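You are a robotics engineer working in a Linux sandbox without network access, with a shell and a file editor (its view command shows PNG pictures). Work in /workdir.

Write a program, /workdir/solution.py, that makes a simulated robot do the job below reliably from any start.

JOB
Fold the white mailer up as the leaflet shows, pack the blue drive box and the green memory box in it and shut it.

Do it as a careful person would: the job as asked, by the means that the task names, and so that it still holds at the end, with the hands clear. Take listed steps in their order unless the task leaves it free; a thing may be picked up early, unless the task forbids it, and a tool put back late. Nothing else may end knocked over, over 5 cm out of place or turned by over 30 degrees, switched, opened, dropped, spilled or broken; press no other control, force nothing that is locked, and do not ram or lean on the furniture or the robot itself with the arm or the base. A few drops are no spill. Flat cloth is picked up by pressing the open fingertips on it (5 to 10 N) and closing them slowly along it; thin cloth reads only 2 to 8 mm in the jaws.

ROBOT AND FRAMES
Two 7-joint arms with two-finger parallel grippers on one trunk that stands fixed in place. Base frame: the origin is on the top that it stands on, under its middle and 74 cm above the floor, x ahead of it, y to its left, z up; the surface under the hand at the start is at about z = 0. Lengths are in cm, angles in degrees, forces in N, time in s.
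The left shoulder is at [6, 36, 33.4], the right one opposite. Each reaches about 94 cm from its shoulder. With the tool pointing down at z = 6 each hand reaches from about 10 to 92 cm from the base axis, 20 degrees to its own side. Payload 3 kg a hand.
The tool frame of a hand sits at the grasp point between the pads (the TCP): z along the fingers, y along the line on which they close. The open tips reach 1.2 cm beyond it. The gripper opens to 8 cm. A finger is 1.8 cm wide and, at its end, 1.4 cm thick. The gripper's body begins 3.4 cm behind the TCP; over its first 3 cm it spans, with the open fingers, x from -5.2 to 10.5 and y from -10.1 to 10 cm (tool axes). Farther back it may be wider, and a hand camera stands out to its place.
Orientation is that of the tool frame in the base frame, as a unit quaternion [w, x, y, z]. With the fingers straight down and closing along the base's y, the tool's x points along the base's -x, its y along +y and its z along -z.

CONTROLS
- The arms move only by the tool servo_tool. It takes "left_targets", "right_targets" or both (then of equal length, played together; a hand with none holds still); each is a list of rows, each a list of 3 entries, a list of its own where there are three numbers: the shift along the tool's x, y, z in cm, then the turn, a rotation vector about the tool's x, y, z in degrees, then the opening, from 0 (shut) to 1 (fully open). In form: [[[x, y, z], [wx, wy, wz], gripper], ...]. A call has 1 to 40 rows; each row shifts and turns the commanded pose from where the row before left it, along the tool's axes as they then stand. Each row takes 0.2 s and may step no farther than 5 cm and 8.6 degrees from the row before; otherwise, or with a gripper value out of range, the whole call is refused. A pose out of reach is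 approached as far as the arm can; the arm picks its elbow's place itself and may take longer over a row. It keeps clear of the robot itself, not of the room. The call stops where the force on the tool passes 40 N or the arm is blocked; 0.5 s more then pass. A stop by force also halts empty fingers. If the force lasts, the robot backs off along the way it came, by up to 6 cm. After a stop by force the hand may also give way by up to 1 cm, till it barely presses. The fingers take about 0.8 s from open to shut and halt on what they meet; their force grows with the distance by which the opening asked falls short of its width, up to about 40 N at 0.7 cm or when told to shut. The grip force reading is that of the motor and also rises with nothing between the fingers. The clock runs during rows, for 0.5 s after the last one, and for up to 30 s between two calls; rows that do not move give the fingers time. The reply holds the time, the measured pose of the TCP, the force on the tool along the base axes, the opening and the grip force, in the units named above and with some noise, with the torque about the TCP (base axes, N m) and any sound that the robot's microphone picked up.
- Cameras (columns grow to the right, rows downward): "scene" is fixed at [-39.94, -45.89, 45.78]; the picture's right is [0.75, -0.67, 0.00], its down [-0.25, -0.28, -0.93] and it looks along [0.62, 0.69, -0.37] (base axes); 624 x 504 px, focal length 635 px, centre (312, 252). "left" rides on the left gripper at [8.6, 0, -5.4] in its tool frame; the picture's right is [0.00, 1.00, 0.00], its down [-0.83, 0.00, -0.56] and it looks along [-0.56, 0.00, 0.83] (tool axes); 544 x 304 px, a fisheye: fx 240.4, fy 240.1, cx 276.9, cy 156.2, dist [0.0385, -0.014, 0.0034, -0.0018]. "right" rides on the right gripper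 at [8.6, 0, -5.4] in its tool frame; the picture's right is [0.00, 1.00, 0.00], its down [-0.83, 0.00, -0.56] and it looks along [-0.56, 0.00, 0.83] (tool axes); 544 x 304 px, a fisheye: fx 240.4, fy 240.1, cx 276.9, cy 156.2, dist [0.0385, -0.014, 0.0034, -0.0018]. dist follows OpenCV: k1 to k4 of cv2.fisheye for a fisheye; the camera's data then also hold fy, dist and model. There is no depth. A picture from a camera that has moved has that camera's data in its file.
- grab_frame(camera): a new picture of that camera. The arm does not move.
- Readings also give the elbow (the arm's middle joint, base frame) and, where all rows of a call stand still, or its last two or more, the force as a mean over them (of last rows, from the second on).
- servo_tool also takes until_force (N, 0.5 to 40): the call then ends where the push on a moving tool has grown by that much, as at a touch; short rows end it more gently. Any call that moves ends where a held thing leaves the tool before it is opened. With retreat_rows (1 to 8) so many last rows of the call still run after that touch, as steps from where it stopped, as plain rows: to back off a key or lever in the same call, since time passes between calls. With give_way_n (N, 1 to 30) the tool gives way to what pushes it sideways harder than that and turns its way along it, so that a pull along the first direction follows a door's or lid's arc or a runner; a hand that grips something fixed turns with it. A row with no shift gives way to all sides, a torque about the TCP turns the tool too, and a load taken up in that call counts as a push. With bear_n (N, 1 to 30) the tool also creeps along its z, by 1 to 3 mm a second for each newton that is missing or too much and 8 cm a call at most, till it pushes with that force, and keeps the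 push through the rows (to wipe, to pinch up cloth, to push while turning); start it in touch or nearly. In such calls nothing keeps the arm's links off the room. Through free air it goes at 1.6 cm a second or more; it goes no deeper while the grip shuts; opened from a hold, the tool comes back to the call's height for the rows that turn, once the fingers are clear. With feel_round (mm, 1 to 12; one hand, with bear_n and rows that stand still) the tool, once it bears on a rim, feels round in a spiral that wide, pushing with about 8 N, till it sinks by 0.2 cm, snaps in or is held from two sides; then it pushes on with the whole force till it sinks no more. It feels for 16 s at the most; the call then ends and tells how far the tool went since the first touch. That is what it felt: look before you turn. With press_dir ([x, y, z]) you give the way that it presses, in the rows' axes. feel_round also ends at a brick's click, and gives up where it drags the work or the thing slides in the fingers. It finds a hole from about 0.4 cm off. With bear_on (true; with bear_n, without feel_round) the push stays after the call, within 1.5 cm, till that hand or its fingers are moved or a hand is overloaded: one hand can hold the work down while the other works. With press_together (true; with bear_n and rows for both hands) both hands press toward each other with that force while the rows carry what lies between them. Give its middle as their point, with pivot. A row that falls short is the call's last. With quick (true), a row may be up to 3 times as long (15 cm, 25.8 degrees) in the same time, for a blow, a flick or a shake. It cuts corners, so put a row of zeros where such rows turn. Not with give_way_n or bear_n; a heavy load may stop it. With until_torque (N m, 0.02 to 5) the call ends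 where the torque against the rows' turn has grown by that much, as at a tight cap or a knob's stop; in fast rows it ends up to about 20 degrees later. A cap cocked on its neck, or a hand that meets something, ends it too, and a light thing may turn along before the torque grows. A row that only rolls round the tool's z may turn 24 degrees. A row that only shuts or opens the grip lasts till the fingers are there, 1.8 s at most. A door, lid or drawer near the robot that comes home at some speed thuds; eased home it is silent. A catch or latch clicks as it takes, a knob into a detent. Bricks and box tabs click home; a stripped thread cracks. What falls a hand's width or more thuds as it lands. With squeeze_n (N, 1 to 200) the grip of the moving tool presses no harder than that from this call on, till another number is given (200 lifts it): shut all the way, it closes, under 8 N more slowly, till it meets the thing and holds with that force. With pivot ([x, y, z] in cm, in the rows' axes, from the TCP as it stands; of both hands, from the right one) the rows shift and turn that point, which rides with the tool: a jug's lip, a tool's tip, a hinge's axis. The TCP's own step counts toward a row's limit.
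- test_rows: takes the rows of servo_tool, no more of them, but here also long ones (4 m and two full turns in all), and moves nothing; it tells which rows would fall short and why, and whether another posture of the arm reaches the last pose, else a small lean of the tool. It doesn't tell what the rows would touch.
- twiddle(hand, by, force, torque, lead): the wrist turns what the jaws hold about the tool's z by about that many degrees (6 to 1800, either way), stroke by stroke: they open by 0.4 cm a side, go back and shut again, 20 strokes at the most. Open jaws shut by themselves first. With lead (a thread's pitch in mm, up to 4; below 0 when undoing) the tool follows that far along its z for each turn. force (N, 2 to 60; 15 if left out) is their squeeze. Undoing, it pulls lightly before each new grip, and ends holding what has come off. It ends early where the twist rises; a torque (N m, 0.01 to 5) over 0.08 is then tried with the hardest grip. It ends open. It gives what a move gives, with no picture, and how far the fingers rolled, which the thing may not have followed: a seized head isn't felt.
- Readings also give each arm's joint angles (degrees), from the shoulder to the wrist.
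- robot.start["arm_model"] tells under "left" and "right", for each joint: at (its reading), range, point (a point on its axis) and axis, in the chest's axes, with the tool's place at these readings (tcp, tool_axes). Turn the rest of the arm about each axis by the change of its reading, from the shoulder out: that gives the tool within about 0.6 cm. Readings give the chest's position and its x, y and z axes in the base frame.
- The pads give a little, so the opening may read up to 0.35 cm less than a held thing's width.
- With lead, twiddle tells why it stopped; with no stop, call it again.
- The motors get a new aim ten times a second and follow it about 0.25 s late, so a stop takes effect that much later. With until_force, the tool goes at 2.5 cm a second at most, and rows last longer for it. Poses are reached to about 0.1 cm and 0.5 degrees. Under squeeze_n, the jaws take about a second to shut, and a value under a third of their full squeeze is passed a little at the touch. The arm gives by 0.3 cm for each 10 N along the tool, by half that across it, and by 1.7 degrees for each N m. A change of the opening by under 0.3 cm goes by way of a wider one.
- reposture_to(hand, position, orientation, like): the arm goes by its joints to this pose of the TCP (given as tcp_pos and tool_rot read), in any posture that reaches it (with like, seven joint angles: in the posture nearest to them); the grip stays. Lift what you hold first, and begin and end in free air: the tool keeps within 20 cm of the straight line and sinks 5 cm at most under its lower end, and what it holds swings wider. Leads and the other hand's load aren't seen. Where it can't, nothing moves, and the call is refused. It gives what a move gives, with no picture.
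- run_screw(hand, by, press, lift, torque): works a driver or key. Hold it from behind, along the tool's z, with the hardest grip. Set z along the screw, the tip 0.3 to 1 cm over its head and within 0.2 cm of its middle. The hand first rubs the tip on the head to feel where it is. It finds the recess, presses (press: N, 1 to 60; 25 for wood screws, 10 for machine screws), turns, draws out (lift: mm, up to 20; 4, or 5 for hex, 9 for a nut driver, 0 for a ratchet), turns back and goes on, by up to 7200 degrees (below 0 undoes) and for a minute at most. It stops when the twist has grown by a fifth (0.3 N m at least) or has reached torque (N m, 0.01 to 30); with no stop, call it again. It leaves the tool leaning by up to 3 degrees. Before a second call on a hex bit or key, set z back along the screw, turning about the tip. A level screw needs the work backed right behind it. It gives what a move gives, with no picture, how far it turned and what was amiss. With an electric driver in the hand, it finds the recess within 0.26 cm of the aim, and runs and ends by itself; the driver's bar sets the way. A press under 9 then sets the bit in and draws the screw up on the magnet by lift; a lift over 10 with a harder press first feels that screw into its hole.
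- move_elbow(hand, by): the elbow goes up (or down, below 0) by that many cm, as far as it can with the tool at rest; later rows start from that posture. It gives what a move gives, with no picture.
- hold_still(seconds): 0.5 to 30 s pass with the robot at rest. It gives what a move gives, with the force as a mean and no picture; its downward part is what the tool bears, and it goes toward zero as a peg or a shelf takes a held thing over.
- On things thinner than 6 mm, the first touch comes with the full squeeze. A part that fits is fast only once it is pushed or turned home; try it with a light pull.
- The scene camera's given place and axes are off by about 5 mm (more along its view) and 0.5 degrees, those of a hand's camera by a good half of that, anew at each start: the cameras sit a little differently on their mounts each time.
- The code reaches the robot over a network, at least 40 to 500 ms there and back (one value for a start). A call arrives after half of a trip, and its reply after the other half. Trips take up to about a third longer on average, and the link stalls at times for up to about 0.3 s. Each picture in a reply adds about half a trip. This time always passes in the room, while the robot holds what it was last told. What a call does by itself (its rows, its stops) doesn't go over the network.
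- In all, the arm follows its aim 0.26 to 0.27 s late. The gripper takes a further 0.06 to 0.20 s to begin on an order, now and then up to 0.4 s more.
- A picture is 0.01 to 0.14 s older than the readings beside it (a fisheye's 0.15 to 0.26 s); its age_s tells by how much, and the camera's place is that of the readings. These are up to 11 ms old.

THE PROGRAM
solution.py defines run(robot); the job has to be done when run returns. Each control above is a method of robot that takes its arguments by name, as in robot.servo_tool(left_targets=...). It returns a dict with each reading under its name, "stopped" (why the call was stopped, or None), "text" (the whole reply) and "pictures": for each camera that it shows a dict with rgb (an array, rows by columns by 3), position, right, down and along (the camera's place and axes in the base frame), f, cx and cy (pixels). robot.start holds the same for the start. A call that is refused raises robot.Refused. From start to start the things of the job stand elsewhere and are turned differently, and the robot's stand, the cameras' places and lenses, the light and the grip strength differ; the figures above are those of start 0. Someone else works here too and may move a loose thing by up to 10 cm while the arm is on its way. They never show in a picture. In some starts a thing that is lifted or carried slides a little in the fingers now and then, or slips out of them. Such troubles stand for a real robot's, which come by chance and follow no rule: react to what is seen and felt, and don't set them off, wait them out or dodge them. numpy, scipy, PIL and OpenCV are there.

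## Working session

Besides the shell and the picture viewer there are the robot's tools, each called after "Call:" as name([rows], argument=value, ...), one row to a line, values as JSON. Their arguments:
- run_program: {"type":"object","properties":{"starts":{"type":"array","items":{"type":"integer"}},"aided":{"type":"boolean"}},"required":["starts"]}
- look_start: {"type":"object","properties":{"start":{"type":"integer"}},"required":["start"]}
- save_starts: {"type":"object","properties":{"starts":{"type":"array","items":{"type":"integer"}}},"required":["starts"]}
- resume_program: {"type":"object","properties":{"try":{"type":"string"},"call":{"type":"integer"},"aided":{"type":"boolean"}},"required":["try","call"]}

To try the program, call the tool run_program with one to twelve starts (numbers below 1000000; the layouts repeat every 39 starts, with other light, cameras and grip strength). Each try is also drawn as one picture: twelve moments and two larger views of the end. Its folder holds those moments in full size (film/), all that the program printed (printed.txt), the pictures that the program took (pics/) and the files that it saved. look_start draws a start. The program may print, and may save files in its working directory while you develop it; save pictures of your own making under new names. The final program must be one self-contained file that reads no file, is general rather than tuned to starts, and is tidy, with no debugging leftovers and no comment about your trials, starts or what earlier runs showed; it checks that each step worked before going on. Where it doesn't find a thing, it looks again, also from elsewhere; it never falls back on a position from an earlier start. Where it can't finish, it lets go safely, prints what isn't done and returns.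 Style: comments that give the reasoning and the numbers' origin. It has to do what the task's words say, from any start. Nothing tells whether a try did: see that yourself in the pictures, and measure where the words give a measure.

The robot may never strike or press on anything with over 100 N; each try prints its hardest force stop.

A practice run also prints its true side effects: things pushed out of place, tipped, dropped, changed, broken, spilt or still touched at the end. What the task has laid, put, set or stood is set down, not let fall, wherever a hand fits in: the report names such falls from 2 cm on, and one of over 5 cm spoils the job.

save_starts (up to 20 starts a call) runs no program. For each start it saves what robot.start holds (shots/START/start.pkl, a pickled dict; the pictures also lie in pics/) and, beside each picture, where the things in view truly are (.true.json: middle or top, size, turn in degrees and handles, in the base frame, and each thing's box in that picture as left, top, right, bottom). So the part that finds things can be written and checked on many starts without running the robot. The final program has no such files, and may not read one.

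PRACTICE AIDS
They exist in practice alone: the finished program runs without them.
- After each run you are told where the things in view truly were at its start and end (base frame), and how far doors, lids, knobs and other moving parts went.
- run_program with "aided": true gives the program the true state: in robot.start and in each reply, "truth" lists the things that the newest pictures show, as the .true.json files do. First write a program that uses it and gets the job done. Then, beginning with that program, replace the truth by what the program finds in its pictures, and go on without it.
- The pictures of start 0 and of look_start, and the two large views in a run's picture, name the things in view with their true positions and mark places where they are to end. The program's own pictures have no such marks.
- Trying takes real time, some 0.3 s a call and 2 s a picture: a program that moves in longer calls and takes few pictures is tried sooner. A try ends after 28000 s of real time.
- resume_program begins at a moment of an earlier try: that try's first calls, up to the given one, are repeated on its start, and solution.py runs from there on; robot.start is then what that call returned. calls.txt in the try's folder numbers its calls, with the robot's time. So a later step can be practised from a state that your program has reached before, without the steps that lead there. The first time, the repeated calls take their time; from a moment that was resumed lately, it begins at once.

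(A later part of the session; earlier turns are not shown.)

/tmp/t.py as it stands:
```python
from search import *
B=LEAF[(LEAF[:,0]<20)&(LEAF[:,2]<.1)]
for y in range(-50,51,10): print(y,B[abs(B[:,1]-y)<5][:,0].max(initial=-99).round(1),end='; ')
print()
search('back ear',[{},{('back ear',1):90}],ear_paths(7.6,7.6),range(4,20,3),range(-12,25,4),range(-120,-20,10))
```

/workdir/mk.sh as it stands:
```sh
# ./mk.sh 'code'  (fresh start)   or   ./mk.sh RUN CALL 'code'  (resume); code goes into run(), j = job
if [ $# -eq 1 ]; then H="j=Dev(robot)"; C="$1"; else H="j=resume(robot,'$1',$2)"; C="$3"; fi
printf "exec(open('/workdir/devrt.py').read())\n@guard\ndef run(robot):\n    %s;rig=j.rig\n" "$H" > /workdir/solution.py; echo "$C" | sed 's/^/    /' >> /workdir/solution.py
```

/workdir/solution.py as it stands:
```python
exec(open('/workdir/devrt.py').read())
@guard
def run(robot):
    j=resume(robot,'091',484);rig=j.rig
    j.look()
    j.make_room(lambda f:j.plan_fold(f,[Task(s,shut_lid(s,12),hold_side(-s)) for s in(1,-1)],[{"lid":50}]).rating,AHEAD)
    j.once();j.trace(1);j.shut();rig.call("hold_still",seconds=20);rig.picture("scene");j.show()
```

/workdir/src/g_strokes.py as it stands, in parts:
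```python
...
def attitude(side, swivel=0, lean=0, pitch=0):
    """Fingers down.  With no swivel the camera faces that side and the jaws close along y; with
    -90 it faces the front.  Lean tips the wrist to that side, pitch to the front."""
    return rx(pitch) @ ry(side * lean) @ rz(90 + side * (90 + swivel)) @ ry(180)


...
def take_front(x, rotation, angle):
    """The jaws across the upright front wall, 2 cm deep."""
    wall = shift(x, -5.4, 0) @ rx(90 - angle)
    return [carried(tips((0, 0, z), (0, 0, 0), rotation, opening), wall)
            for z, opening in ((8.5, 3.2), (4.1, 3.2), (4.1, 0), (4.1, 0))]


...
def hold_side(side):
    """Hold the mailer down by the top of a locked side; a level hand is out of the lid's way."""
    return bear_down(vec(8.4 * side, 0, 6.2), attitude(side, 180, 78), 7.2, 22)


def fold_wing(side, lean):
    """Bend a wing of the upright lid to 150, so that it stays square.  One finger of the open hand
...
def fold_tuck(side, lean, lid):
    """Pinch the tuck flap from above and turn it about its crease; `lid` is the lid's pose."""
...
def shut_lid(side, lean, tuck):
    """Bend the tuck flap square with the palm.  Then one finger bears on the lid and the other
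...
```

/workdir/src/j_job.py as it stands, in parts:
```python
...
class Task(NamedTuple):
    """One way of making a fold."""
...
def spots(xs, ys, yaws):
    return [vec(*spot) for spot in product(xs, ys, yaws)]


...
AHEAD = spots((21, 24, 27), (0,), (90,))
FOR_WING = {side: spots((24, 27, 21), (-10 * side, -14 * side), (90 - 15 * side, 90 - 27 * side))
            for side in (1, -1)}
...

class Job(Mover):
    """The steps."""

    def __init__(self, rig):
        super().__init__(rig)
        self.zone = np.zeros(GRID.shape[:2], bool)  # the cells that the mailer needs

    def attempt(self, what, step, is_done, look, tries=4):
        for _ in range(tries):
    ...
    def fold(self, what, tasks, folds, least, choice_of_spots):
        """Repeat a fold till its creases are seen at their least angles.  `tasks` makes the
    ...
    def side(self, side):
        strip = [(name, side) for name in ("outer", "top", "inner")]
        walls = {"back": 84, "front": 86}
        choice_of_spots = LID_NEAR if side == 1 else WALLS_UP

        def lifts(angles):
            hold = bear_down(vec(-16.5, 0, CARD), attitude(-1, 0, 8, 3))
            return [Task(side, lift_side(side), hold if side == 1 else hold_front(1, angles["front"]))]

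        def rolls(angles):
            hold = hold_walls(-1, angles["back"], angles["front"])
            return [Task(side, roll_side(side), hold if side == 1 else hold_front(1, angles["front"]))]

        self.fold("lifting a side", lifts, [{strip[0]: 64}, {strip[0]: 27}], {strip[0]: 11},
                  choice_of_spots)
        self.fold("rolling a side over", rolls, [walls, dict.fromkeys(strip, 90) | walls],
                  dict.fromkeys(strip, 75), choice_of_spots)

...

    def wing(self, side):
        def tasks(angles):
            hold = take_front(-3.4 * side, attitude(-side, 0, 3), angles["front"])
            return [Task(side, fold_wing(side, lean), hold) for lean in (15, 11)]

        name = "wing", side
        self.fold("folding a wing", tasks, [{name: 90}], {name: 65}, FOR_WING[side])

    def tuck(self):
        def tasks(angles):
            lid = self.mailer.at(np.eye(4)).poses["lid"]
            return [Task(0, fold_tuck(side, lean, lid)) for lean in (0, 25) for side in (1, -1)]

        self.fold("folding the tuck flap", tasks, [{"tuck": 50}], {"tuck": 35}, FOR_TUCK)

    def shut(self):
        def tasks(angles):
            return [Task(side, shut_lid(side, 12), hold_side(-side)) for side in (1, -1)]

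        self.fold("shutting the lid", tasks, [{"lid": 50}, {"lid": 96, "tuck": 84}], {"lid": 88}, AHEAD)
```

```bash
cd /workdir && cat src/e_rig.py src/h_bench.py
```

```text
# ---------------------------------------------------------------- driving the robot

class Mishap(Exception):
    """A move was stopped, or did not feel as it should; the step is tried again."""


class Way(NamedTuple):
    """A waypoint.  A stroke is a list of them that begins in free air."""
    pose: np.ndarray
    opening: float
    stride: float = 2.5  # cm a row on the way there, which sets the speed
    force: float = 0     # push by which the waypoint is felt for, along the way there
    squeeze: float = 200


class Rig:
    """The robot's controls in terms of base-frame poses."""

    def __init__(self, robot):
        self.robot, self.reading = robot, robot.start
        self.aim = {hand: Way(self.pose(hand), min(self.width(hand), 8)) for hand in HANDS}
        self.clicks = 0

    def pose(self, hand):
        pose = shift(*self.reading[hand + "_tcp_pos"])
        pose[:3, :3] = Rotation.from_quat(np.roll(self.reading[hand + "_tool_rot"], -1)).as_matrix()
        return pose

    def joints(self, hand):
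        return vec(*self.reading[hand + "_joint angles"])

    def force(self, hand):
        return vec(*self.reading[hand + "_contact_force"])

    def width(self, hand):
        return max(self.reading[hand + "_grip_width"], 0)

    def balls(self, hand):
        return whole_arm(hand, self.joints(hand), self.width(hand))[0]

    def call(self, control, **arguments):
        try:
            self.reading = getattr(self.robot, control)(**arguments)
        except self.robot.Refused as refusal:
            raise Mishap(str(refusal)) from None
        self.clicks += self.reading["text"].count("click")

    def take_aim(self, *hands):
        for hand in hands:
            self.aim[hand] = self.aim[hand]._replace(pose=self.pose(hand))

    def play(self, hand, ways):
        steps = [self.aim[hand]]
        for way in ways:
            poses = line(steps[-1].pose, way.pose, way.stride, min(8, 2 + 4 * way.stride))
            steps += [way._replace(pose=pose) for pose in poses]
        steps, jerks = steps[1:], 0
        while steps:
            part = list(takewhile(lambda way: way.squeeze == steps[0].squeeze, steps[:40]))
            rows = [[*np.array(step_between(a.pose, b.pose)).tolist(), float(b.opening) / 8]
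                    for a, b in zip([self.aim[hand]] + part, part)]
            self.call("servo_tool", squeeze_n=part[0].squeeze, **{hand + "_targets": rows})
            text, other_aim = self.reading["text"], self.aim[OTHER[hand]]
            stop = re.search(r"stopped in row (\d+)", text)
            part = part[:max(int(stop[1]), 1)] if stop else part
            self.aim[hand], steps = part[-1], steps[len(part):]
            if self.reading["stopped"]:
                self.take_aim(*HANDS)  # a stop makes both hands aim at where they are
                # Card that slips jerks the hand just to its limit, while a collision passes it,
                # and card that gives way in the jaws counts as having left them.  After those the
                # move goes on; a real loss shows in the opening, which the carrier checks.
                jerks += 1 if "limit at 40 N" in text else 0 if "left the tool" in text else 3
                if jerks > 2:
                    raise Mishap(self.reading["stopped"])
                self.play(OTHER[hand], [other_aim._replace(stride=0.2)])
            elif "out of reach" in text:
                self.take_aim(hand)
                if norm(step_between(self.pose(hand), part[-1].pose)[0]) > 1.5:
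                    raise Mishap("a pose was out of reach")

    def nudge(self, hand, move, stride=1):
        aim = self.aim[hand]
        self.play(hand, [aim._replace(pose=shift(*move) @ aim.pose, stride=stride)])

    def feel(self, hand, direction, force):
        """Go on or back till the hand pushes with this force, and tell by how much."""
        gone = 0
        for _ in range(8):
            missing = force + self.force(hand) @ direction
            if abs(missing) < 1.5 + 0.1 * force or gone > 0.8:
                break
            step = min(missing / 33, 0.4)  # the arm gives by 0.3 cm for 10 N
            self.nudge(hand, direction * step, 0.1)
            gone += step
        if missing > 0.6 * force:
            raise Mishap("the %s hand met nothing where it should" % hand)
        return direction * gone

    def perform(self, hand, frame, stroke):
        """Play a stroke that is given in this frame.  What is felt shifts the rest of it."""
        ways = []
        for before, way in zip(stroke[:1] + stroke, stroke):
            ways.append(way._replace(pose=frame @ way.pose))
            if way.force:
                self.play(hand, ways)
                direction = unit((frame @ (way.pose - before.pose))[:3, 3])
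                frame, ways = shift(*self.feel(hand, direction, way.force)) @ frame, []
        self.play(hand, ways)

    def reposture(self, hand, joints):
        """Move the joints straight to this posture, unless that is refused."""
        pose = chain(hand, joints)[0][0]
        turned = np.roll(Rotation.from_matrix(pose[:3, :3]).as_quat(), 1)
        try:
            self.call("reposture_to", hand=hand, position=pose[:3, 3].tolist(),
                      orientation=turned.tolist(), like=joints.tolist())
        except Mishap:
            return False
        self.take_aim(hand)
        if self.reading["stopped"]:
            raise Mishap(self.reading["stopped"])
        return True

    def picture(self, camera):
        return self.robot.grab_frame(camera=camera)["pictures"][camera]


# ---------------------------------------------------------------- working at the table

def camera_over(x, y, z, yaw):
    """The tool's pose with its camera here, looking straight down."""
    return shift(x, y, z) @ rz(yaw + 90) @ rx(180) @ inverse(CAMERA_MOUNT)


def poses_of(frame, stroke):
    return [frame @ way.pose for way in stroke]


class Plan(NamedTuple):
    rating: float  # the least room that the arms have on their way
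    frame: np.ndarray = None
    hand: str = None
    stroke: list = None
    hold: list = None
    starts: dict = None  # for each hand, one or more postures to begin in


def best_of(plans, enough=2):
    """The first plan that has room enough, or else the best."""
    best = Plan(-np.inf)
    for plan in plans:
        best = max(best, plan, key=lambda p: p[0])
        if best[0] > enough:
            break
    return best


class Bench:
    """What is known of the table and the things on it, and moves that keep clear of them."""

    def __init__(self, rig):
        self.rig, self.cameras = rig, {hand: Camera() for hand in HANDS}
        self.mailer, self.boxes = None, {}
        self.table = self.free = None            # cells of GRID
        self.fixed = cKDTree(GRID.reshape(-1, 3) + (0, 0, 20))  # till it has looked, it stays high
        self.rest = {}
        for hand in HANDS:
            choices = postures(hand, camera_over(27, 44 * SIDE[hand], 46, 0))
            self.rest[hand] = choices[np.abs(choices[:, [2, 4]]).sum(1).argmin()]

    # ------------------------------------------------------------ planning

    def room(self, other_arm, bodies=None):
        bodies = bodies or [body for body in (self.mailer, *self.boxes.values()) if body]
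        points = np.concatenate([np.zeros((1, 3))] + [body.points() for body in bodies])
        return Room(self.fixed, points, other_arm)

    def tracks(self, hand, poses, bodies=None):
        """Rated ways along the poses while the other arm rests."""
        resting = whole_arm(OTHER[hand], self.rest[OTHER[hand]], 8)
        return rated_tracks(hand, self.room(resting, bodies), poses)

    def plan(self, frame, hand, stroke, hold=None, bodies=None):
        """The best postures for a stroke, during which the other hand may keep up a hold."""
        works, ratings = self.tracks(hand, poses_of(frame, stroke), bodies)
        best = Plan(-np.inf, frame, hand, stroke, hold)
        if len(works) and not hold:
            good = ratings >= min(ratings[0] - 0.3, 1.6)
            return best._replace(rating=ratings[0], starts={hand: works[good, 0]})
        if len(works):
            holder = OTHER[hand]
            holds, hold_ratings = self.tracks(holder, poses_of(frame, hold), bodies)
            for track, rating in zip(works, ratings):
                if rating <= best.rating or not len(holds):
                    break
                swept = whole_arm(hand, track[::2]).reshape(-1, 4)
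                apart = np.minimum(gap(whole_arm(holder, holds[:, -1]), swept),
                                   gap(whole_arm(holder, holds[:, 0]), whole_arm(hand, track[0])))
                both = np.minimum(np.minimum(apart, rating), hold_ratings)
                if both.max() > best.rating:
                    starts = {hand: track[0], holder: holds[both.argmax(), 0]}
                    best = best._replace(rating=both.max(), starts=starts)
        return best

    # ------------------------------------------------------------ moving

    def is_resting(self, hand):
        return np.abs(self.rig.joints(hand) - self.rest[hand]).max() < 10

    def route(self, hand, joints, load):
        """A way to the nearest of these postures, or else to the first."""
        room, now = self.room(self.rig.balls(OTHER[hand])), self.rig.joints(hand)
        joints = np.atleast_2d(joints)
        routes = [Route(hand, room, now, joints[k], self.rig.width(hand), load)
                  for k in dict.fromkeys((norm(joints - now).argmin(), 0))
                  if gap(whole_arm(hand, joints[k]), room.other_arm)[0] > -0.5]
        ways = (route.search(*effort) for effort in ((2.5, 100), (1.5, 250), (0.6, 400)) for route in routes)
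        return next(filter(None, ways), None)

    def try_travel(self, hand, joints, load=()):
        """The robot refuses a leg now and then; another route is then drawn."""
        for _ in range(4):
            corners = self.route(hand, joints, load)
            if not corners or all(self.rig.reposture(hand, corner) for corner in corners):
                return bool(corners)
        return False

    def travel(self, hand, joints, load=()):
        other = OTHER[hand]
        if not (self.try_travel(hand, joints, load)
                or self.try_travel(other, self.rest[other]) and self.try_travel(hand, joints, load)):
            raise Mishap("the %s arm found no free way" % hand)

    def retire(self, hand):
        if not self.is_resting(hand):
            self.travel(hand, self.rest[hand])

    def take_places(self, plan):
        if plan.rating < -0.5:
            raise Mishap("the arms have no room for the stroke")
        if not plan.hold:
            self.retire(OTHER[plan.hand])
        for hand in sorted(plan.starts, key=self.is_resting):
            self.travel(hand, plan.starts[hand])

    def carry_out(self, plan):
        holder, frame = OTHER[plan.hand], plan.frame
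        self.take_places(plan)
        if plan.hold:
            self.rig.perform(holder, frame, plan.hold)
        self.rig.perform(plan.hand, frame, plan.stroke)
        if plan.hold:
            self.let_go(holder, plan.hold)
            self.rig.perform(holder, frame, plan.hold[:1])
            self.retire(holder)

    def let_go(self, hand, hold):
        """End a hold gently: a grip opens before it rises, and a press rises before it opens."""
        if hold[-1].opening == 0:
            self.rig.play(hand, [self.rig.aim[hand]._replace(opening=hold[0].opening)] * 3)
        self.rig.nudge(hand, (0, 0, 0.8), 0.3)

    def back_off(self):
        """Let go of whatever is held, and rise clear of it."""
        for hand in HANDS:
            if self.rig.pose(hand)[2, 3] < 22:
                opening = min(self.rig.width(hand) + 1.5, 8)
                self.rig.play(hand, [Way(self.rig.pose(hand), opening)] * 2)
                self.rig.nudge(hand, -5 * self.rig.pose(hand)[:3, 2] + (0, 0, 2))

    # ------------------------------------------------------------ looking

    def snap(self, hand):
        balls = np.concatenate([self.rig.balls(hand), self.rig.balls(OTHER[hand]), FIXED_BALLS])
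        view = View(self.rig.picture(hand), self.cameras[hand], balls * (1, 1, 1, 1.15))
        if self.free is not None:  # an outline tells nothing unless the table is behind it
            view.clear &= sample(np.float32(self.free), (view.ground - GRID[0, 0])[..., 1::-1]) > 0.9
            view.classify()
        return view

    def view(self, hand, poses):
        """Take a picture from whichever of these poses is the easiest to get to."""
        choices = []
        for pose in poses:
            tracks, ratings = self.tracks(hand, [pose])
            way = np.abs(tracks[:, 0] - self.rig.joints(hand)).max(1)
            choices += zip(ratings - way / 200, tracks[:, 0])
        self.retire(OTHER[hand])
        self.travel(hand, max(choices, key=lambda choice: choice[0])[1])
        return self.snap(hand)

    def view_over(self, x, y, z=37):
        hand = min(HANDS, key=lambda h: 36 * self.is_resting(h) - SIDE[h] * y)
        return self.view(hand, [camera_over(max(x, 17), y, z, yaw) for yaw in range(-90, 91, 45)])

    def survey(self):
        """Look over the whole table with both hands."""
        views = []
        for hand in HANDS:
            self.retire(hand)
        for hand in HANDS:
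            self.retire(OTHER[hand])
            views += [self.snap(hand), self.view(hand, [camera_over(16, 16 * SIDE[hand], 36, 0)]),
                      self.view(hand, [camera_over(20, 0, 36, -90 * SIDE[hand])])]
        return views

    def get_acquainted(self):
        for hand in HANDS:
            self.rig.nudge(hand, (0, 0, 10), 4)
        views = self.survey()
        for camera in self.cameras.values():
            learn_table(camera, views)
        for view in views:
            view.classify()
        mailer, seen = calibrate(find_blank(views), views, self.cameras.values())
        self.table, bare = find_table(views)
        within_reach = self.table & (np.abs(GRID[..., 0] - 20) < 27)
        boxes = {colour: find_box(colour, views, [mailer], within_reach) for colour in BOXES}
        if seen < 0.7 or None in boxes.values():
            raise Mishap("the mailer and the two boxes were not all seen")
        self.mailer, self.boxes = mailer, boxes
        known = footprint(np.concatenate([body.points() for body in (mailer, *boxes.values())]), 2)
        others = self.table & plan_view(views, lambda view: view.thing)[1] & ~bare & ~known
        others &= ~footprint(FIXED_BALLS, 11)
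        others = cv2.morphologyEx(others.astype(np.uint8), cv2.MORPH_OPEN, disc(2)) > 0
        self.free = self.table & ~others
        self.fixed = cKDTree(obstacle_points(others))

    def spot_box(self, colour, views, radius):
        near = norm(GRID - self.boxes[colour].frame[:3, 3]) < radius
        others = [self.mailer] + [box for name, box in self.boxes.items() if name != colour]
        box = find_box(colour, views, others, self.free & near)
        self.boxes[colour] = box or self.boxes[colour]
        return box is not None

    def look(self, believed=None, unsure=None):
        """See where the mailer is and how it is folded, starting from what is believed."""
        self.mailer = believed or self.mailer
        x, y, _ = apply(self.mailer.frame, (0, 1, 0))
        views, guess = [], self.mailer
        for dx, dy in ((0, 0), (6, 10), (6, -10)):
            views.append(self.view_over(x + dx, y + dy))
            if dx:  # the first look has failed, so somebody may have moved it
                guess = max((self.mailer.moved(*step) for step in product(
                    range(-12, 13, 4), range(-12, 13, 4), range(-40, 41, 20))),
                    key=lambda body: agreement(views, body))
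            mailer, seen = fit_mailer(guess, views, unsure or {})
            if seen > 0.7:
                self.mailer = mailer
                for colour in self.boxes:
                    self.spot_box(colour, views, 13)
                return
            unsure = {name: (0, 100) for name in BLANK if name != "bottom"} if dx else unsure
        raise Mishap("the mailer does not look as it should")
```

```bash
cd /workdir && cat src/i_move.py s2.py t.py vt.py
```

```text
# ---------------------------------------------------------------- moving the work

MIDDLE, MEAN_RADIUS = vec(0, 5.5, 0), 13  # of the blank's area, which decide how it slides


def spot_of(frame):
    return vec(frame[0, 3], frame[1, 3], atan2(frame[1, 0], frame[0, 0]))


def way_to(frame, spot):
    """From a frame on the table to a spot (x, y, yaw), turning the short way."""
    way = spot - spot_of(frame)
    return vec(way[0], way[1], wrap(way[2]))


def frames_along(frame, spots):
    frames = [frame]
    for spot in spots:
        start, way = spot_of(frames[-1]), way_to(frames[-1], spot)
        count = int(max(norm(way[:2]) / 4, abs(way[2]) / 12)) + 1
        frames += [on_table(*start + way * k / count) for k in range(1, count + 1)]
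    return frames


def slide(point, move):
    """How the flat blank moves when this point of it is taken along by a fingertip."""
    motion = np.eye(4)
    for _ in range(10):
        lever = motion[:3, :3] @ (point - MIDDLE)
        angle = np.degrees(np.cross(lever, move / 10)[2] / (MEAN_RADIUS ** 2 + lever @ lever))
        motion = shift(*move / 10) @ motion @ shift(*point) @ rz(angle) @ shift(*-point)
    return motion


class Mover(Bench):
    """Brings the mailer and the boxes to other places."""

    def is_on_table(self, frame, points):
        return not np.any(footprint(apply(frame, points), 1) & ~self.free)

    def room_for(self, mailer):
        """Free space round the mailer.  Flat card slides under the robot's feet."""
        points = mailer.points()
        raised = np.insert(points[points[:, 2] > 0.8], 3, 0, 1)
        return min(self.fixed.query(points, distance_upper_bound=5)[0].min(),
                   gap(raised, FIXED_BALLS) if len(raised) else 5)

    def slides(self, spot):
        """Ways to bring the flat blank nearer to the spot: its motion, and strokes that make it."""
        frame = self.mailer.frame
        for x, y in [(0, y) for y in (-8, -3, 1, 3.5, 5.5, 8, 11, 15, 20, 24)] + [
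                (x, y) for x in (-6, 6) for y in (3, 5.5, 8)] + [(-15, 2), (15, 2)]:
            point = vec(x, y, CARD)
            move = apply(inverse(frame) @ on_table(*spot), point) - point
            if self.is_on_table(frame, [point, point + 1.2 * move]):
                yield slide(point, move), [drag(point, rz(yaw) @ attitude(1, 0, lean, 15), move)
                                           for lean in (2, 14, -14) for yaw in range(0, 360, 90)]
        angle = np.clip(way_to(frame, spot)[2], -30, 30)
        s = np.copysign(1, angle)
        for point, push in (((18, -4.9 * s), (0, s)), ((-18, 4.9 * s), (0, -s)),
                            ((7.15 * s, 23.8), (-s, 0)), ((12.55 * s, 17.5), (-s, 0))):
            # Pushed on a far edge, it turns about a point on the other side of its middle.
            point, push = vec(*point, 0), vec(*push, 0)
            lever = np.cross(push, np.cross(point - MIDDLE, push))
            pivot = shift(*MIDDLE - lever * MEAN_RADIUS ** 2 / (lever @ lever))
            motions = [pivot @ rz(a) @ inverse(pivot) for a in np.linspace(0, angle, 5)]
            path = [point - 2.2 * push] + [apply(motion, point - 1.1 * push) for motion in motions]
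            heading = atan2(push[1], push[0]) + angle / 2
            if self.is_on_table(frame, path):
                yield motions[-1], [shove(path, rz(heading) @ attitude(1, swivel, 6, 3))
                                    for swivel in (0, 180)]

    def slide_plans(self, spot):
        def rest_of_way(option):
            way = way_to(frame @ option[0], spot)
            return norm(way[:2]) + 3 * abs(way[2])  # a shift is more easily made than a turn

        frame = self.mailer.frame
        least_room = min(self.room_for(self.mailer) - 0.3, 0.7)
        for motion, strokes in sorted(self.slides(spot), key=rest_of_way):
            if (rest_of_way([motion]) < rest_of_way([np.eye(4)]) - 0.4
                    and self.room_for(self.mailer.at(frame @ motion)) > least_room):
                plan = best_of(self.plan(frame, hand, stroke) for stroke in strokes for hand in HANDS)
                yield plan.rating, plan, frames_along(frame, [spot_of(frame @ motion)])

    def carry_plans(self, spot):
        frame, angles = self.mailer.frame, self.mailer.angles
        frames, detour = frames_along(frame, [spot]), vec(0, 0, 0)
        for k in range(1, len(frames) - 1):  # bend the way round whatever stands near it
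            detour = max((detour + (x, y, 0) for x, y in product(range(-2, 3), repeat=2)),
                         key=lambda d: min(self.room_for(self.mailer.at(shift(*d) @ frames[k])), 2.5)
                         - norm(d) / 20)
            frames[k] = shift(*detour) @ frames[k]
        if angles["inner", 1] > 45:
            grips = [take_front(-2.5 * np.copysign(1, side * lean), attitude(side, 0, lean), angles["front"])
                     for lean in (0, 15, -15) for side in (1, -1)]
            grips += [take_side(side, 8) for side in (1, -1)
                      if angles["inner", side] > 45 > angles["wing", side]]
        else:
            grips = [take_ear(side, end, angles[wall], pitch, swivel)
                     for pitch, swivel, (wall, end), side in product(
                         (20, 0, -20), (-90, 90), (("front", -1), ("back", 1)), (1, -1))
                     if angles[wall + " ear", side] > 70
                     and (pitch >= 0 or wall == "front" or angles["back"] < 10)]
        for share in (1, 0.7, 0.4):
            part = frames[:max(round(share * len(frames)), 2)]
            plan = best_of(self.plan(frame, hand, carry(grip, inverse(frame) @ part[1:]))
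                           for grip in grips for hand in HANDS)
            yield plan.rating, plan, part

    def plan_move(self, spot):
        """One stroke that brings the mailer nearer to the spot, and the frames it goes through."""
        has_handle = any(self.mailer.angles["back ear", side] > 70 for side in (1, -1))
        best = best_of((self.carry_plans if has_handle else self.slide_plans)(spot), enough=1)
        if best[0] < -0.5:
            raise Mishap("no hand has room to move the mailer")
        return best[1:]

    # ------------------------------------------------------------ the two boxes

    def search_box(self, colour):
        x, y, _ = self.boxes[colour].frame[:3, 3]
        if not (self.spot_box(colour, [self.view_over(x, y)], 16)
                or self.spot_box(colour, self.survey(), 100)):
            raise Unfinished("finding the %s box" % colour)

    def pick_plans(self, colour, tilts):
        """A box close under a shoulder is out of that arm's reach unless the hand is tilted."""
        frame = self.boxes[colour].frame
        hands = sorted(HANDS, key=lambda hand: -SIDE[hand] * frame[1, 3])
        for tilt, hand, half_turn in product(tilts, hands, (0, 180)):
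            along = 2.5 * sin(tilt) * cos(half_turn)
            plan = self.plan(frame, hand, pick(along, rz(half_turn) @ ry(180 + tilt)))
            if plan.rating > 1:
                yield plan

    def holds(self, hand, colour):
        return abs(self.rig.width(hand) + 0.2 - BOX_SIZE[colour][1]) < 0.6

    def transfer(self, colour, taking, putting):
        """Carry out a plan for taking the box and one for putting it down."""
        hand, grip = taking.hand, taking.stroke[3].pose
        self.rig.play(hand, [self.rig.aim[hand]._replace(opening=8)])
        self.take_places(taking)
        planned = self.boxes[colour].frame
        if not self.spot_box(colour, [self.snap(hand)], 6):
            raise Mishap("the box is no longer where it was")
        x, y, yaw = spot_of(inverse(planned) @ self.boxes[colour].frame)
        if np.hypot(x, y) > 2 or abs(wrap(yaw, 180)) > 10:
            raise Mishap("the box has been moved")
        origin = planned @ on_table(x, y, wrap(yaw, 180))
        self.rig.perform(hand, origin, taking.stroke)
        box = self.boxes.pop(colour)  # while it is held it is no obstacle, but a load
        load = np.insert(apply(inverse(grip), [(x, 0, 0.8) for x in (-3.5, 0, 3.5)]), 3, 2.6, 1)
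        try:
            if self.holds(hand, colour):
                self.travel(hand, putting.starts[hand], load)
            if not self.holds(hand, colour):
                raise Mishap("the box is not in the jaws")
            self.rig.perform(hand, putting.frame, putting.stroke)
            box = box.at(putting.frame)
        except Mishap:
            if self.holds(hand, colour):  # it is put back rather than let fall
                self.rig.nudge(hand, (0, 0, 4))
                self.travel(hand, taking.starts[hand], load)
                self.rig.perform(hand, origin, put(grip, BOX_SIZE[colour][1], 3.5))
            raise
        finally:
            self.boxes[colour] = box

    def taken_cells(self, colour):
        taken = ~self.free | footprint(POST_BALLS[:1], 6) | footprint(FIXED_BALLS[len(POST_BALLS):], 10)
        for name, box in self.boxes.items():
            taken |= footprint(box.points(), 3) & (name != colour)
        return taken

    def draw_out(self, colour):
        """Drag a box into the open from between the robot's feet, where no hand can grip it."""
        box = self.boxes[colour]
        top = apply(box.frame, (0, 0, BOX_SIZE[colour][2]))
        taken = self.taken_cells(colour) | footprint(self.mailer.points(), 0)

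        def hindrance(move):
            swept = np.concatenate([box.points() + move * t for t in (0.4, 0.7, 1)])
            return np.sum(taken & footprint(swept, 0)) - norm(FIXED_BALLS[:, :3] - top - move).min()

        move = min((length * vec(cos(angle), sin(angle), 0)
                    for length in (6, 10, 14) for angle in range(-75, 76, 15)), key=hindrance)
        plan = best_of(self.plan(np.eye(4), hand, drag(top, rz(yaw) @ attitude(1, 0, lean, 4), move))
                       for lean in (30, -30, 48, -48) for yaw in range(0, 360, 30) for hand in HANDS)
        self.carry_out(plan)
        self.boxes[colour] = box.at(shift(*move) @ box.frame)
        self.search_box(colour)

    def waiting_places(self, colour, hand, zone):
        """Frames on free table within this hand's reach and outside the zone, the best first."""
        def distance_from(cells):
            return cv2.distanceTransform(np.uint8(~cells), cv2.DIST_L2, 5)

        box, taken = self.boxes[colour], self.taken_cells(colour)
        reach = norm((GRID - SHOULDER * MIRROR[hand])[..., :2])
        score = np.minimum(distance_from(zone), 8) + np.minimum(distance_from(taken) - 8, 0) / 2
        score -= norm(GRID - box.frame[:3, 3]) / 50 + np.clip((33 - reach) / 2, 0, 3) + (reach > 72)
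        score[(distance_from(taken) < 4) | (reach < 22) | (reach > 78) | (GRID[..., 0] < 5)] = 0
        while score.max() > 0.5:
            x, y, _ = best = GRID.reshape(-1, 3)[score.argmax()]
            score[norm(GRID - best) < 5] = 0
            for frame in (on_table(x, y, yaw) for yaw in range(0, 360, 45)):
                if not np.any(footprint(box.at(frame).points(), 1) & (zone | taken)):
                    yield frame

    def set_aside(self, colour, zone):
        """Put a box where it is out of the way and easily taken, or at least drag it nearer."""
        for taking in self.pick_plans(colour, (0, 15, -15, 30, -30, 42, -42)):
            stroke = put(taking.stroke[3].pose, BOX_SIZE[colour][1], 3.5)
            putting = best_of((self.plan(frame, taking.hand, stroke)
                               for frame in self.waiting_places(colour, taking.hand, zone)), 1.5)
            if putting.rating > 1:
                self.transfer(colour, taking, putting)
                if not self.spot_box(colour, [self.snap(taking.hand)], 6):
                    raise Mishap("the box is not where it was put")
                return
        self.draw_out(colour)


from vt import *
from plan import things
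FA=(0,2,3,4,5,8,18,19,20,22,23,26,27,29,35,38)
def leafpts(s):
    t=things(s).get('mailer leaflet')
    if not t: return np.zeros((0,3))
    g=np.array([(x,-9.65+z*.51,z) for x in np.linspace(-21,21,22) for z in np.linspace(0,26.5,15)])
    return apply(on_table(*t['centre'][:2],t['yaw']),g)
LEAF=np.concatenate([leafpts(s) for s in FA]);BACK=np.array([(-5-z*.51,y,z) for y in range(-38,39,2) for z in range(0,27,2)])
FX=dict(A=cKDTree(LEAF),B=cKDTree(BACK),AB=cKDTree(np.r_[LEAF,BACK]))
b=Bench(None)
def rate(fam,spot,angs,w,stroke,hold=None,full=False):
    b.fixed=FX[fam];S=[Body(BLANK,on_table(*spot),a) for a in angs];b.mailer=S[0]
    pts=np.concatenate([s.points() for s in S]);c=b.fixed.query(pts,distance_upper_bound=5)[0].min();up=pts[pts[:,2]>.6]
    if len(up): c=min(c,gap(np.insert(up,3,0,1),FIXED_BALLS))
    if c<1: return -9
    r=b.plan(S[0].frame,w,stroke,hold,S)[::4]
    return (round(c,1),*r) if full else round(float(max(min(r[0],c+.5),-8)),1)
def search(name,f,*ranges,top=6):
    t=time.time();R=sorted([(f(*p),*p) for p in product(*ranges)],key=lambda r:-r[0]);print(name,f'{time.time()-t:.0f}s',*[str(r).replace(' ','') for r in R[:top]]);return R
EB={('back ear',1):82,('back ear',-1):82};EF={('front ear',1):82,('front ear',-1):82}
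def LK(s): return {('outer',s):90,('top',s):90,('inner',s):90}
BOX={**EB,**EF,**LK(1),**LK(-1),'back':84,'front':84};B45={**EB,'back':45};W45={**B45,**EF,'front':44};W90={**W45,'back':89,'front':89}
def ear(fam,spot,s,end,p,hp,hl,hx,st,hy=7.7):
    w='left' if s*sin(spot[2])>0 else 'right'
    return rate(fam,spot,st,w,fold_ear(s,end,0,p),bear_down(vec(-hx*s,hy*end,.3),attitude(-s,0,hl,hp)))
def wall(fam,spot,w,s,end,p0,p1,st): return rate(fam,spot,[{**st,('back' if end>0 else 'front'):a} for a in(10,45,93)],w,fold_wall(s,end,0,p0,p1))
def parts(h,q,o):
    p,u,l=arm_balls(h,vec(*q));hb=hand_balls(p,8);O=whole_arm(OTHER[h],vec(*o),8)[0];f=lambda a,b:round(float(gap(a,b)[0]),1)
    print(p[0,:3,3],'post u/l/h',f(u,POST_BALLS),f(l,POST_BALLS),f(hb,POST_BALLS),'ped',f(l,FIXED_BALLS[-14:]),f(hb,FIXED_BALLS[-14:]),'self',f(l,u[:,:4]),f(hb,u[:,:4]),'other',f(u,O),f(l,O),f(hb,O),'hand-fore',f(hb[:,:16],l[:,:4]))
def states(run):
    f=open(glob.glob(f'runs/{run}*/states.pkl')[0],'rb');o=[]
    try:
        while 1: o.append(pickle.load(f))
    except EOFError: return o
def job(run,n):
    j=Job(None);Dev.load(j,glob.glob(f'/workdir/runs/{run}*/job{n}.pkl')[0]);return j
def why(j,h,q,bodies=None):
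    p,u,l=arm_balls(h,q);R=j.room(whole_arm(OTHER[h],j.rest[OTHER[h]],8),bodies);W=np.concatenate([u,l,hand_balls(p)],1);f=lambda a:round(float(np.min(a)),1)
    return dict(joint=f(joint_room(q)),self=f(gap(W[:,11:],u[:,:4])),fix=f(gap(W[:,11:],FIXED_BALLS)),other=f(gap(W,R.other_arm)),leaf=f(R.distance(R.fixed,W)),work=f(R.distance(R.work,W[:,:19])))
def sdbox(p,c,h):
    q=np.abs(p-c)-h;return norm(np.maximum(q,0))+np.minimum(q.max(-1),0)
def hand_sdf(p,w):
    "p in tool frame -> dict part: distances"
    x,y,z=p.T;ay=np.abs(y)-w/2
    o=np.interp(-z,[.5,1,1.5,2.3,3.5],[1.34,1.63,2.03,2.4,2.42]);i=np.interp(-z,[.6,.61,2.1],[0,.4,1.1]);hx=np.interp(-z,[.5,3],[.89,1.07])
    Z=0*z;S=lambda *a:np.stack([Z+v for v in a],1)
    return dict(fin=sdbox(S(x,ay,z),S(0,(o+i)/2,-1.14),S(hx,(o-i)/2,2.36)),
      body=sdbox(p,vec(0,0,-7.2),S(np.interp(-z,[3.4,4.8,10],[1.7,1.95,2.8]),np.interp(-z,[3.4,4.8,10],[9.3,10.1,10.3]),3.75)),
      black=sdbox(p,vec(-3.6,0,-6),vec(1.6,1.6,1.6)),cam=norm(p-(9.1,0,-6.4))-2,wrist=np.maximum(np.hypot(x,y)-4.6,z+10))
def hgap(way,body,skip=(),top=3,only=None):
    I=inverse(way.pose);R=[]
    for n,p in body.panels.items():
        for k,d in hand_sdf(apply(I@body.poses[n],p.points),way.opening).items():
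            if (k,short(n)) not in skip and (only is None or k in only): R.append((round(float(d.min()-p.half),2),k,short(n)))
    return sorted(R)[:top]
def MB(**k):
    N={short(n):n for n in BLANK};N['B']='back';return Body(BLANK,np.eye(4),BOX|{N[a]:v for a,v in k.items()})
from s2 import *
import sys
class J(Job):
    def transfer(s,c,ta,pu): s.o.append(f'<{c[0]}{ta.hand[0]}{acos(-ta.stroke[0].pose[2,2]):.0f}>');s.boxes[c]=s.boxes[c].at(pu.frame)
    def search_box(s,c): s.o[-1]='<drag%s %s>'%(s.o[-1],spot_of(s.boxes[c].frame).round())
    def snap(s,h): pass
    def spot_box(s,*a): return True
    def back_off(s): pass
    def look(s,m=None,unsure=None):
        if m: s.mailer=m
        if m and not unsure: s.o[-1]='(%.0f,%.0f,%.0f)'%tuple(spot_of(m.frame))+(s.o[-1] if float(s.o[-1])<1 else '')
    def carry_out(s,p): s.o.append(f'{p.rating:.1f}')
def mk(s,cls=J):
    T=things(s);j=cls(None);j.o=[];fr=lambda t:on_table(*t['centre'][:2],t['yaw'])
    j.mailer=Body(BLANK,fr(T['white mailer']));j.boxes={c:Body(BOXES[c],fr(T[n]) if n in T else on_table(30,60,0)) for c,n in(('blue','blue drive box'),('green','green memory box'))}
    x,y=GRID[...,0],GRID[...,1];j.table=(abs(y-j.mailer.frame[1,3])<58)&((x>-7) if s in FA else (x<max(35,j.mailer.frame[0,3]+14)))
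    L=leafpts(s) if s in FA else BACK;j.free=j.table&~footprint(L,2);j.fixed=cKDTree(L);return j
if __name__=='__main__':
  for s in eval(sys.argv[1]):
    j=mk(s);t=time.time();E=''
    try: j.fold_up()
    except (Mishap,Unfinished) as e: E=e
    print(s,*j.o,E,'%.0fs'%(time.time()-t),flush=True)
import os;os.chdir('/tmp');exec(open('/workdir/devrt.py').read());os.chdir('/workdir')
def mkview(d,cams):
    r=d['r'];b=[whole_arm(h,vec(*r[h+'_joint angles']),r[h+'_grip_width'])[0] for h in HANDS]
    b=np.concatenate([*b,FIXED_BALLS]);b[:,3]*=1.15
    return View(d['pic'],cams[d['cam']],b)
def err(body,t,per=360):
    if body is None: return None
    F=body.frame;return (F[:2,3]-t['centre'][:2]).round(2).tolist(),round(float(wrap(atan2(F[1,0],F[0,0])-t['yaw'],per)),1)
def overlay(v,*bodies):
    im=v.picture['rgb'][:,:,::-1].copy();im[~v.clear]=im[~v.clear]*[.6,.6,1]
    for b in filter(None,bodies):
        for n,p in b.panels.items(): cv2.polylines(im,[np.round(v.project(apply(b.poses[n],p.rim))*8).astype(np.int32)],1,(0,200,0),1,cv2.LINE_AA,3)
        for q in v.edges(b,.4)[2]: cv2.circle(im,tuple(np.round(q).astype(int).tolist()),1,(0,0,255),-1)
    return im
```

```bash
cd /workdir && cat src/f_see.py
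```

```text
# ---------------------------------------------------------------- seeing
# The table is grey-blue, and ratios of colours do not change in shadows.  So things are found
# by their outlines against the table's colour, and models are fitted to these outlines.

CAMERA_MOUNT = shift(8.6, 0, -5.4) @ ry(-34) @ rz(90)  # in the tool frame; x right, y down
GRID = np.mgrid[-30:71.0, -75:76.0, 0:1.0][..., 0].transpose(1, 2, 0)  # the table, cm by cm


def sample(image, pixels):
    pixels = np.asarray(pixels, np.float32)
    flat = pixels.reshape(len(pixels), -1, 2)
    return cv2.remap(image, flat, None, cv2.INTER_LINEAR).reshape(pixels.shape[:-1])


def disc(radius):
    return cv2.getStructuringElement(cv2.MORPH_ELLIPSE, (2 * radius + 1,) * 2)


class Camera:
    """What is learnt about a hand's camera: its mounting error and its colour of the table."""

    def __init__(self):
        self.error, self.table_hue = np.eye(4), None


class View:
    """One picture of a hand's camera, with the parts of the robot that hide things in it."""

    def __init__(self, picture, camera, balls):
        self.picture, self.camera = picture, camera
        self.stated = np.eye(4)
        self.stated[:3] = np.array([picture[k] for k in ("right", "down", "along", "position")]).T
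        self.rgb = cv2.GaussianBlur(picture["rgb"].astype(np.float32), (0, 0), 0.7) + 4
        red, green, blue = np.log(self.rgb).transpose(2, 0, 1)
        self.hue = np.stack([blue - red, green - (blue + red) / 2], -1)
        rays = self.rays()
        self.ground = self.stated[:3, 3] - rays * self.stated[2, 3] / np.minimum(rays[..., 2:], -0.05)
        # The picture's circle ends 60 degrees off its axis.
        self.clear = rays @ self.stated[:3, 2] > cos(57)
        for ball in balls:
            toward = ball[:3] - self.stated[:3, 3]
            self.clear &= rays @ toward < np.sqrt(max(toward @ toward - ball[3] ** 2, 0)) + (
                99 if norm(toward) < ball[3] + 3 else 0)

    def rays(self):
        p = self.picture
        rows, columns = np.indices(self.rgb.shape[:2])
        x, y = (columns - p["cx"]) / p["f"], (rows - p["cy"]) / p["fy"]
        radius = np.hypot(x, y) + 1e-9
        angles = np.linspace(0, 1.4, 200)
        angle = np.interp(radius, self.distorted(angles), angles)
        rays = np.stack([x / radius * np.sin(angle), y / radius * np.sin(angle), np.cos(angle)], -1)
        return rays @ self.stated[:3, :3].T

    def distorted(self, angle):
        return angle * np.polyval([*self.picture["dist"][::-1], 1], angle ** 2)

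    def project(self, points):
        p, pose = self.picture, self.stated @ self.camera.error
        local = (points - pose[:3, 3]) @ pose[:3, :3]
        radius = norm(local[..., :2]) + 1e-9
        scale = self.distorted(np.minimum(np.arctan2(radius, local[..., 2]), 1.45)) / radius
        return local[..., :2] * scale[..., None] * (p["f"], p["fy"]) + (p["cx"], p["cy"])

    def table_hues(self):
        """Hues of what lies in the strip ahead of the robot, most of which is table."""
        strip = (np.abs(self.ground[..., 0] - 19) < 14) & (np.abs(self.ground[..., 1]) < 40)
        return self.hue[strip & self.clear]

    def classify(self):
        blue, green = self.camera.table_hue
        self.off = self.hue - self.camera.table_hue
        # White card lies 0.3 off the table's hue, and the table varies by 0.04.
        self.thing = np.clip((norm(self.off) - 0.07) / 0.14, 0, 1).astype(np.float32)
        # This measure is linear in the light, so blur does not shift its edges.
        table = unit(np.exp(vec(-blue / 2, green, blue / 2)))
        self.contrast = norm(self.rgb - dot(self.rgb, table)[..., None] * table).astype(np.float32)
        self.evidence = (2 * self.thing - 1) * self.clear
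        return self

    def coloured(self, colour):
        """Pixels with the print of the blue or the green box."""
        if colour == "green":
            return (self.off[..., 1] > 0.2) & self.clear
        return (self.off[..., 0] > 0.35) & (self.rgb[..., 2] > 1.15 * self.rgb[..., 1]) & self.clear

    def cover(self, body):
        mask = np.zeros(self.clear.shape, np.uint8)
        for name, panel in body.panels.items():
            layers = np.linspace(-panel.half, panel.half, 2 + int(panel.half * 5))
            rims = apply(body.poses[name], panel.rim + np.outer(layers, (0, 0, 1))[:, None])
            for rim in np.round(self.project(rims) * 8).astype(np.int32):
                cv2.fillPoly(mask, [rim], 1, shift=3)
        return mask

    def edges(self, body, reach):
        """Pair points on the body's outline with the edges seen within `reach` cm of them."""
        index, local, world, across = [], [], [], []
        for k, (name, panel) in enumerate(body.panels.items()):
            pose = body.poses[name]
            sight = apply(inverse(pose), self.stated[:3, 3]) - panel.rim
            normal = unit(np.cross(panel.tangents, sight))
            normal *= np.where(dot(normal, panel.outward) < 0, -1, 1)[:, None]
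            points = panel.rim + np.outer(np.sign(normal[:, 2]), (0, 0, panel.half))
            index.append([k] * len(points))
            local.append(points)
            world.append(apply(pose, points))
            across.append(normal @ pose[:3, :3].T)
        index, local, world, across = map(np.concatenate, (index, local, world, across))
        pixels = self.project(world)
        across = (self.project(world + 0.01 * across) - pixels) / 0.01
        scale, across = norm(across) + 1e-6, unit(across)
        steps = np.arange(-26, 27.0)
        ray = pixels[:, None] + across[:, None] * steps[:, None]
        cover, clear, thing, contrast = (sample(image.astype(np.float32), ray) for image in (
            self.cover(body), self.clear, self.thing, self.contrast))
        outline = (cover[:, 29:33].max(1) == 0) & (clear[:, 24:31].min(1) > 0.9)
        # An edge has the thing on its inner side and the table 3 to 4 pixels farther out.
        fall = contrast[:, 3:-5] - contrast[:, 5:-3]
        steps = steps[4:-4]
        is_edge = ((thing[:, 3:-5] > 0.6) & (np.maximum(thing[:, 7:-1] - 0.3, thing[:, 8:]) < 0.4)
                   & (np.minimum(clear[:, 2:-6], clear[:, 8:]) > 0.9)
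                   & (np.abs(steps) <= np.maximum(reach * scale, 2)[:, None]))
        best = np.argmax(fall * is_edge, 1)
        weight = np.maximum(fall, 1e-6) ** 2 * (np.abs(steps - steps[best][:, None]) <= 2)
        found = pixels + across * (weight @ steps / weight.sum(1))[:, None]
        keep = outline & is_edge.any(1)
        return index[keep], local[keep], found[keep], across[keep], outline.sum()


def refine(model, spread, views, reaches=(1.5, 0.8, 0.4)):
    """Fit model(values), a body, to the edges in the views.  `spread` tells how far each value
    may be from zero.  Returns the body and the share of its outline that was seen."""
    spread = vec(*spread)
    values = 0 * spread

    def misses(values, matches):
        body = model(values)
        poses = np.array([body.poses[name] for name in body.panels])
        result = []
        for view, (index, local, found, across, _) in zip(views, matches):
            world = np.einsum("nij,nj->ni", poses[index, :3, :3], local) + poses[index, :3, 3]
            result.append(dot(view.project(world) - found, across))
        return np.concatenate(result)

    for reach in reaches:
        matches = [view.edges(model(values), reach) for view in views]
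        for _ in range(3):  # Gauss-Newton, with little weight on edges that do not belong
            miss = misses(values, matches)
            slope = np.array([(misses(values + step, matches) - miss) / 0.01
                              for step in np.diag(0.01 * spread)])
            weight = 0.3 / (1 + (miss / (3 * reach)) ** 2)
            values = values - spread * np.linalg.solve(
                slope * weight @ slope.T + np.eye(len(values)),
                slope * weight @ miss + values / spread)
    seen = np.sum(np.abs(misses(values, matches)) < 2.5)
    return model(values), seen / max(sum(match[-1] for match in matches), 20)


def climb(score, body, size):
    """Shift and turn the body, in ever smaller steps, for as long as its score rises."""
    best = score(body)
    while size > 0.3:
        steps = np.diag(vec(1, 1, 3) * size)
        tries = [body.moved(*step) for step in (*steps, *-steps)]
        scores = [score(other) for other in tries]
        if max(scores) > best:
            best, body = max(scores), tries[np.argmax(scores)]
        else:
            size /= 2
    return body


def plan_view(views, image_of, height=0):
    """Mean over the views of image_of(view), seen from above on GRID, and where it was seen."""
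    total = count = 0
    for view in views:
        pixels = view.project(GRID + (0, 0, height))
        clear = sample(view.clear.astype(np.float32), pixels) > 0.99
        total = total + clear * sample(image_of(view).astype(np.float32), pixels)
        count = count + clear
    return (total / np.maximum(count, 1)).astype(np.float32), count > 0


def footprint(points, margin):
    mask = np.zeros(GRID.shape[:2], np.uint8)
    cells = np.round(points[:, :2] - GRID[0, 0, :2]).astype(int)
    mask[tuple(np.clip(cells, 0, np.subtract(mask.shape, 1)).T)] = 1
    return cv2.dilate(mask, disc(margin)) > 0


def find_blank(views):
    """Slide the flat blank's shape, with a rim of table round it, over the whole plan view."""
    plan = np.pad(plan_view(views, lambda view: view.evidence)[0], 31)
    best = (-np.inf,)
    for yaw in range(0, 360, 4):
        shape = np.zeros((63, 63), np.uint8)
        for panel in BLANK.values():
            rim = apply(rz(yaw), panel.rim)[:, 1::-1] + 31
            cv2.fillPoly(shape, [np.round(rim * 8).astype(np.int32)], 1, shift=3)
        rim = cv2.dilate(shape, disc(3)) - shape
        template = (shape / shape.sum() - rim / rim.sum()).astype(np.float32)
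        scores = cv2.matchTemplate(plan, template, cv2.TM_CCORR)
        x, y, _ = GRID.reshape(-1, 3)[scores.argmax()]
        best = max(best, (scores.max(), x, y, yaw))
    return Body(BLANK, on_table(*best[1:]))


def calibrate(mailer, views, cameras):
    """The blank lies still while the cameras move, which reveals how they sit on their mounts."""
    def model(values):
        for camera, error in zip(cameras, values[3:].reshape(-1, 6)):
            camera.error = shift(*error[:3]) @ turn(error[3:])
        return mailer.moved(*values[:3])

    return refine(model, [3, 3, 8] + [0.3] * 6 * len(cameras), views, (2, 1, 0.5, 0.4))


def find_box(colour, views, others, allowed):
    """The box of this colour, lying flat somewhere in the allowed cells of GRID, or None."""
    plan = plan_view(views, lambda view: view.coloured(colour), 1.2)[0] * allowed
    plan = cv2.blur(plan, (5, 5))
    if plan.max() < 0.12:  # the coloured half of the top fills about half of such a window
        return None
    x, y, _ = GRID.reshape(-1, 3)[plan.argmax()]
    views = sorted(views, key=lambda view: norm(view.stated[:3, 3] - (x, y, 0)))
    views = [view for view in views
             if sample(view.clear.astype(np.float32), view.project(vec(x, y, 1)[None]))[0]][:3]
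    gains = []
    for view in views:
        gain = view.evidence.copy()
        for other in others:
            gain[(view.cover(other) > 0) & (gain > 0)] = 0
        gains.append(gain + 2 * view.coloured(colour))

    def score(box):
        return sum(cv2.sumElems(gain * view.cover(box))[0] for view, gain in zip(views, gains))

    tries = [Body(BOXES[colour], on_table(x, y, yaw) @ shift(0, 0.8, 0)) for yaw in range(0, 360, 15)]
    box = climb(score, max(tries, key=score), 2)
    box, seen = refine(lambda values: box.moved(*values), (1, 1, 6), views, (0.8, 0.4))
    return box if seen > 0.4 else None


def learn_table(camera, views):
    """The table is the bluest thing of any size ahead of the robot."""
    hues = np.concatenate([view.table_hues() for view in views if view.camera is camera])
    camera.table_hue = np.median(hues[hues[:, 0] > np.percentile(hues[:, 0], 85) - 0.12], 0)


def find_table(views):
    """The cells of GRID in the table's rectangle, and those where bare table was seen."""
    bare = plan_view(views, lambda view: view.thing < 0.3)[0] > 0.2
    bare = cv2.morphologyEx(bare.astype(np.uint8), cv2.MORPH_OPEN, disc(2))
    _, labels, statistics, _ = cv2.connectedComponentsWithStats(bare)
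    ahead = (np.abs(GRID[..., 0] - 19) < 14) & (np.abs(GRID[..., 1]) < 40)
    parts = [k for k in np.unique(labels[ahead]) if k and statistics[k, cv2.CC_STAT_AREA] > 100]
    cells = GRID[np.isin(labels, parts)]
    low, high = np.percentile(cells, (0.3, 99.7), axis=0)
    return np.all((GRID >= low) & (GRID <= high), -1), bare > 0


def obstacle_points(cells):
    """Points that fill other things on these cells.  Their height can't be seen; they are taken
    to rise away from the robot as steeply and as high as the leaflet on its stand does."""
    image = cells.astype(np.float32)
    depth = sum(sample(image, (GRID - k * unit(GRID) - GRID[0, 0])[..., 1::-1]) for k in range(1, 15))
    return np.concatenate([GRID[cells & (2 * depth >= z)] + (0, 0, z) for z in range(0, 28, 3)])


def agreement(views, body):
    """How much better the body explains the pictures than bare table does."""
    return sum(cv2.sumElems(view.evidence * view.cover(body))[0] for view in views)


def fit_mailer(mailer, views, unsure):
    """Find the mailer near where it is believed to be.  `unsure` maps the creases that may be
    anywhere to their ranges; the others are only let creep a little."""
    def score(body):
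        return agreement(views, body)

    mailer = climb(score, mailer, 4)
    for name, (low, high) in unsure.items():
        # Where the outline does not tell, the believed angle stays.
        believed = mailer.angles[name]
        mailer = max((mailer.folded({name: angle}) for angle in (believed, *range(low, high + 1, 6))),
                     key=lambda body: score(body) - 0.6 * abs(body.angles[name] - believed))
    mailer = climb(score, mailer, 1)
    if mailer.angles["inner", 1] > 75:  # a locked side fixes the walls
        loose = ["lid"] + [name for name in ("tuck", ("wing", 1), ("wing", -1)) if mailer.angles[name] > 5]
    else:
        loose = [name for name in ("front", "back") if mailer.angles[name] > 5]
    loose = list(dict.fromkeys([*loose, *unsure]))

    def model(values):
        angles = {name: mailer.angles[name] + change for name, change in zip(loose, values[3:])}
        return Body(BLANK, mailer.frame @ on_table(*values[:3]), mailer.angles | angles)

    return refine(model, [1, 1, 4] + [6 if name in unsure else 2 for name in loose], views)
```

```bash
cd /workdir && python - <<'E'
import re
p='src/j_job.py';s=open(p).read()
a=s.index('FOR_WING = ');b=s.index('class Job')
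s=s[:a]+'''FOR_WING = {side: spots((21, 24), (-15 * side,), (90 - 30 * side, 90 - 15 * side))
            + spots((28,), (-10 * side,), (90 - 30 * side,)) for side in (1, -1)}
FOR_LID = [vec(x, y * side, 90 + yaw * side) for side in (1, -1) for x, y, yaw in (
    (24, -10, 15), (24, -5, 15), (20, -10, 30), (20, -5, 30), (20, 0, 20), (24, 0, 0))]


'''+s[b:]
a=s.index('    def wing(self')
s=s[:a]+'''    def wing(self, side):
        def tasks(angles):
            hold = take_front(-3.4 * side, attitude(-side, 0, 3), angles["front"])
            return [Task(side, fold_wing(side, lean), hold) for lean in (17, 12)]

        name = "wing", side
        self.fold("folding a wing", tasks, [{name: 90}], {name: 65}, FOR_WING[side])

    def tuck(self):
        def tasks(angles):
            lid = self.mailer.at(np.eye(4)).poses["lid"]
            return [Task(side, fold_tuck(side, lean, lid), hold_side(-side))
                    for lean in (3, 12) for side in (1, -1)]

        self.fold("folding the tuck flap", tasks, [{"tuck": 25}], {"tuck": 15}, FOR_LID)

    def shut(self):
        def tasks(angles):
            tuck = self.mailer.at(np.eye(4)).poses["tuck"]
            return [Task(side, shut_lid(side, lean, tuck), hold_side(-side))
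                    for lean in (3, 12) for side in (1, -1)]

        self.fold("shutting the lid", tasks, [{"lid": 50}, {"lid": 96, "tuck": 84}], {"lid": 88}, FOR_LID)


'''
s=s.replace('walls = {"back": 84, "front": 86}','walls = {"back": 83.8, "front": 83.8}')
open(p,'w').write(s)
E
ls runs/091*/job*.pkl; ./mk.sh 091 473 'j.look();j.once();j.trace(2)
j.tuck();j.shut()
rig.call("hold_still",seconds=20);j.look();log(A(j.spy.ang))'
```

```text
runs/091_start8/job468.pkl
runs/091_start8/job473.pkl
runs/091_start8/job484.pkl
```

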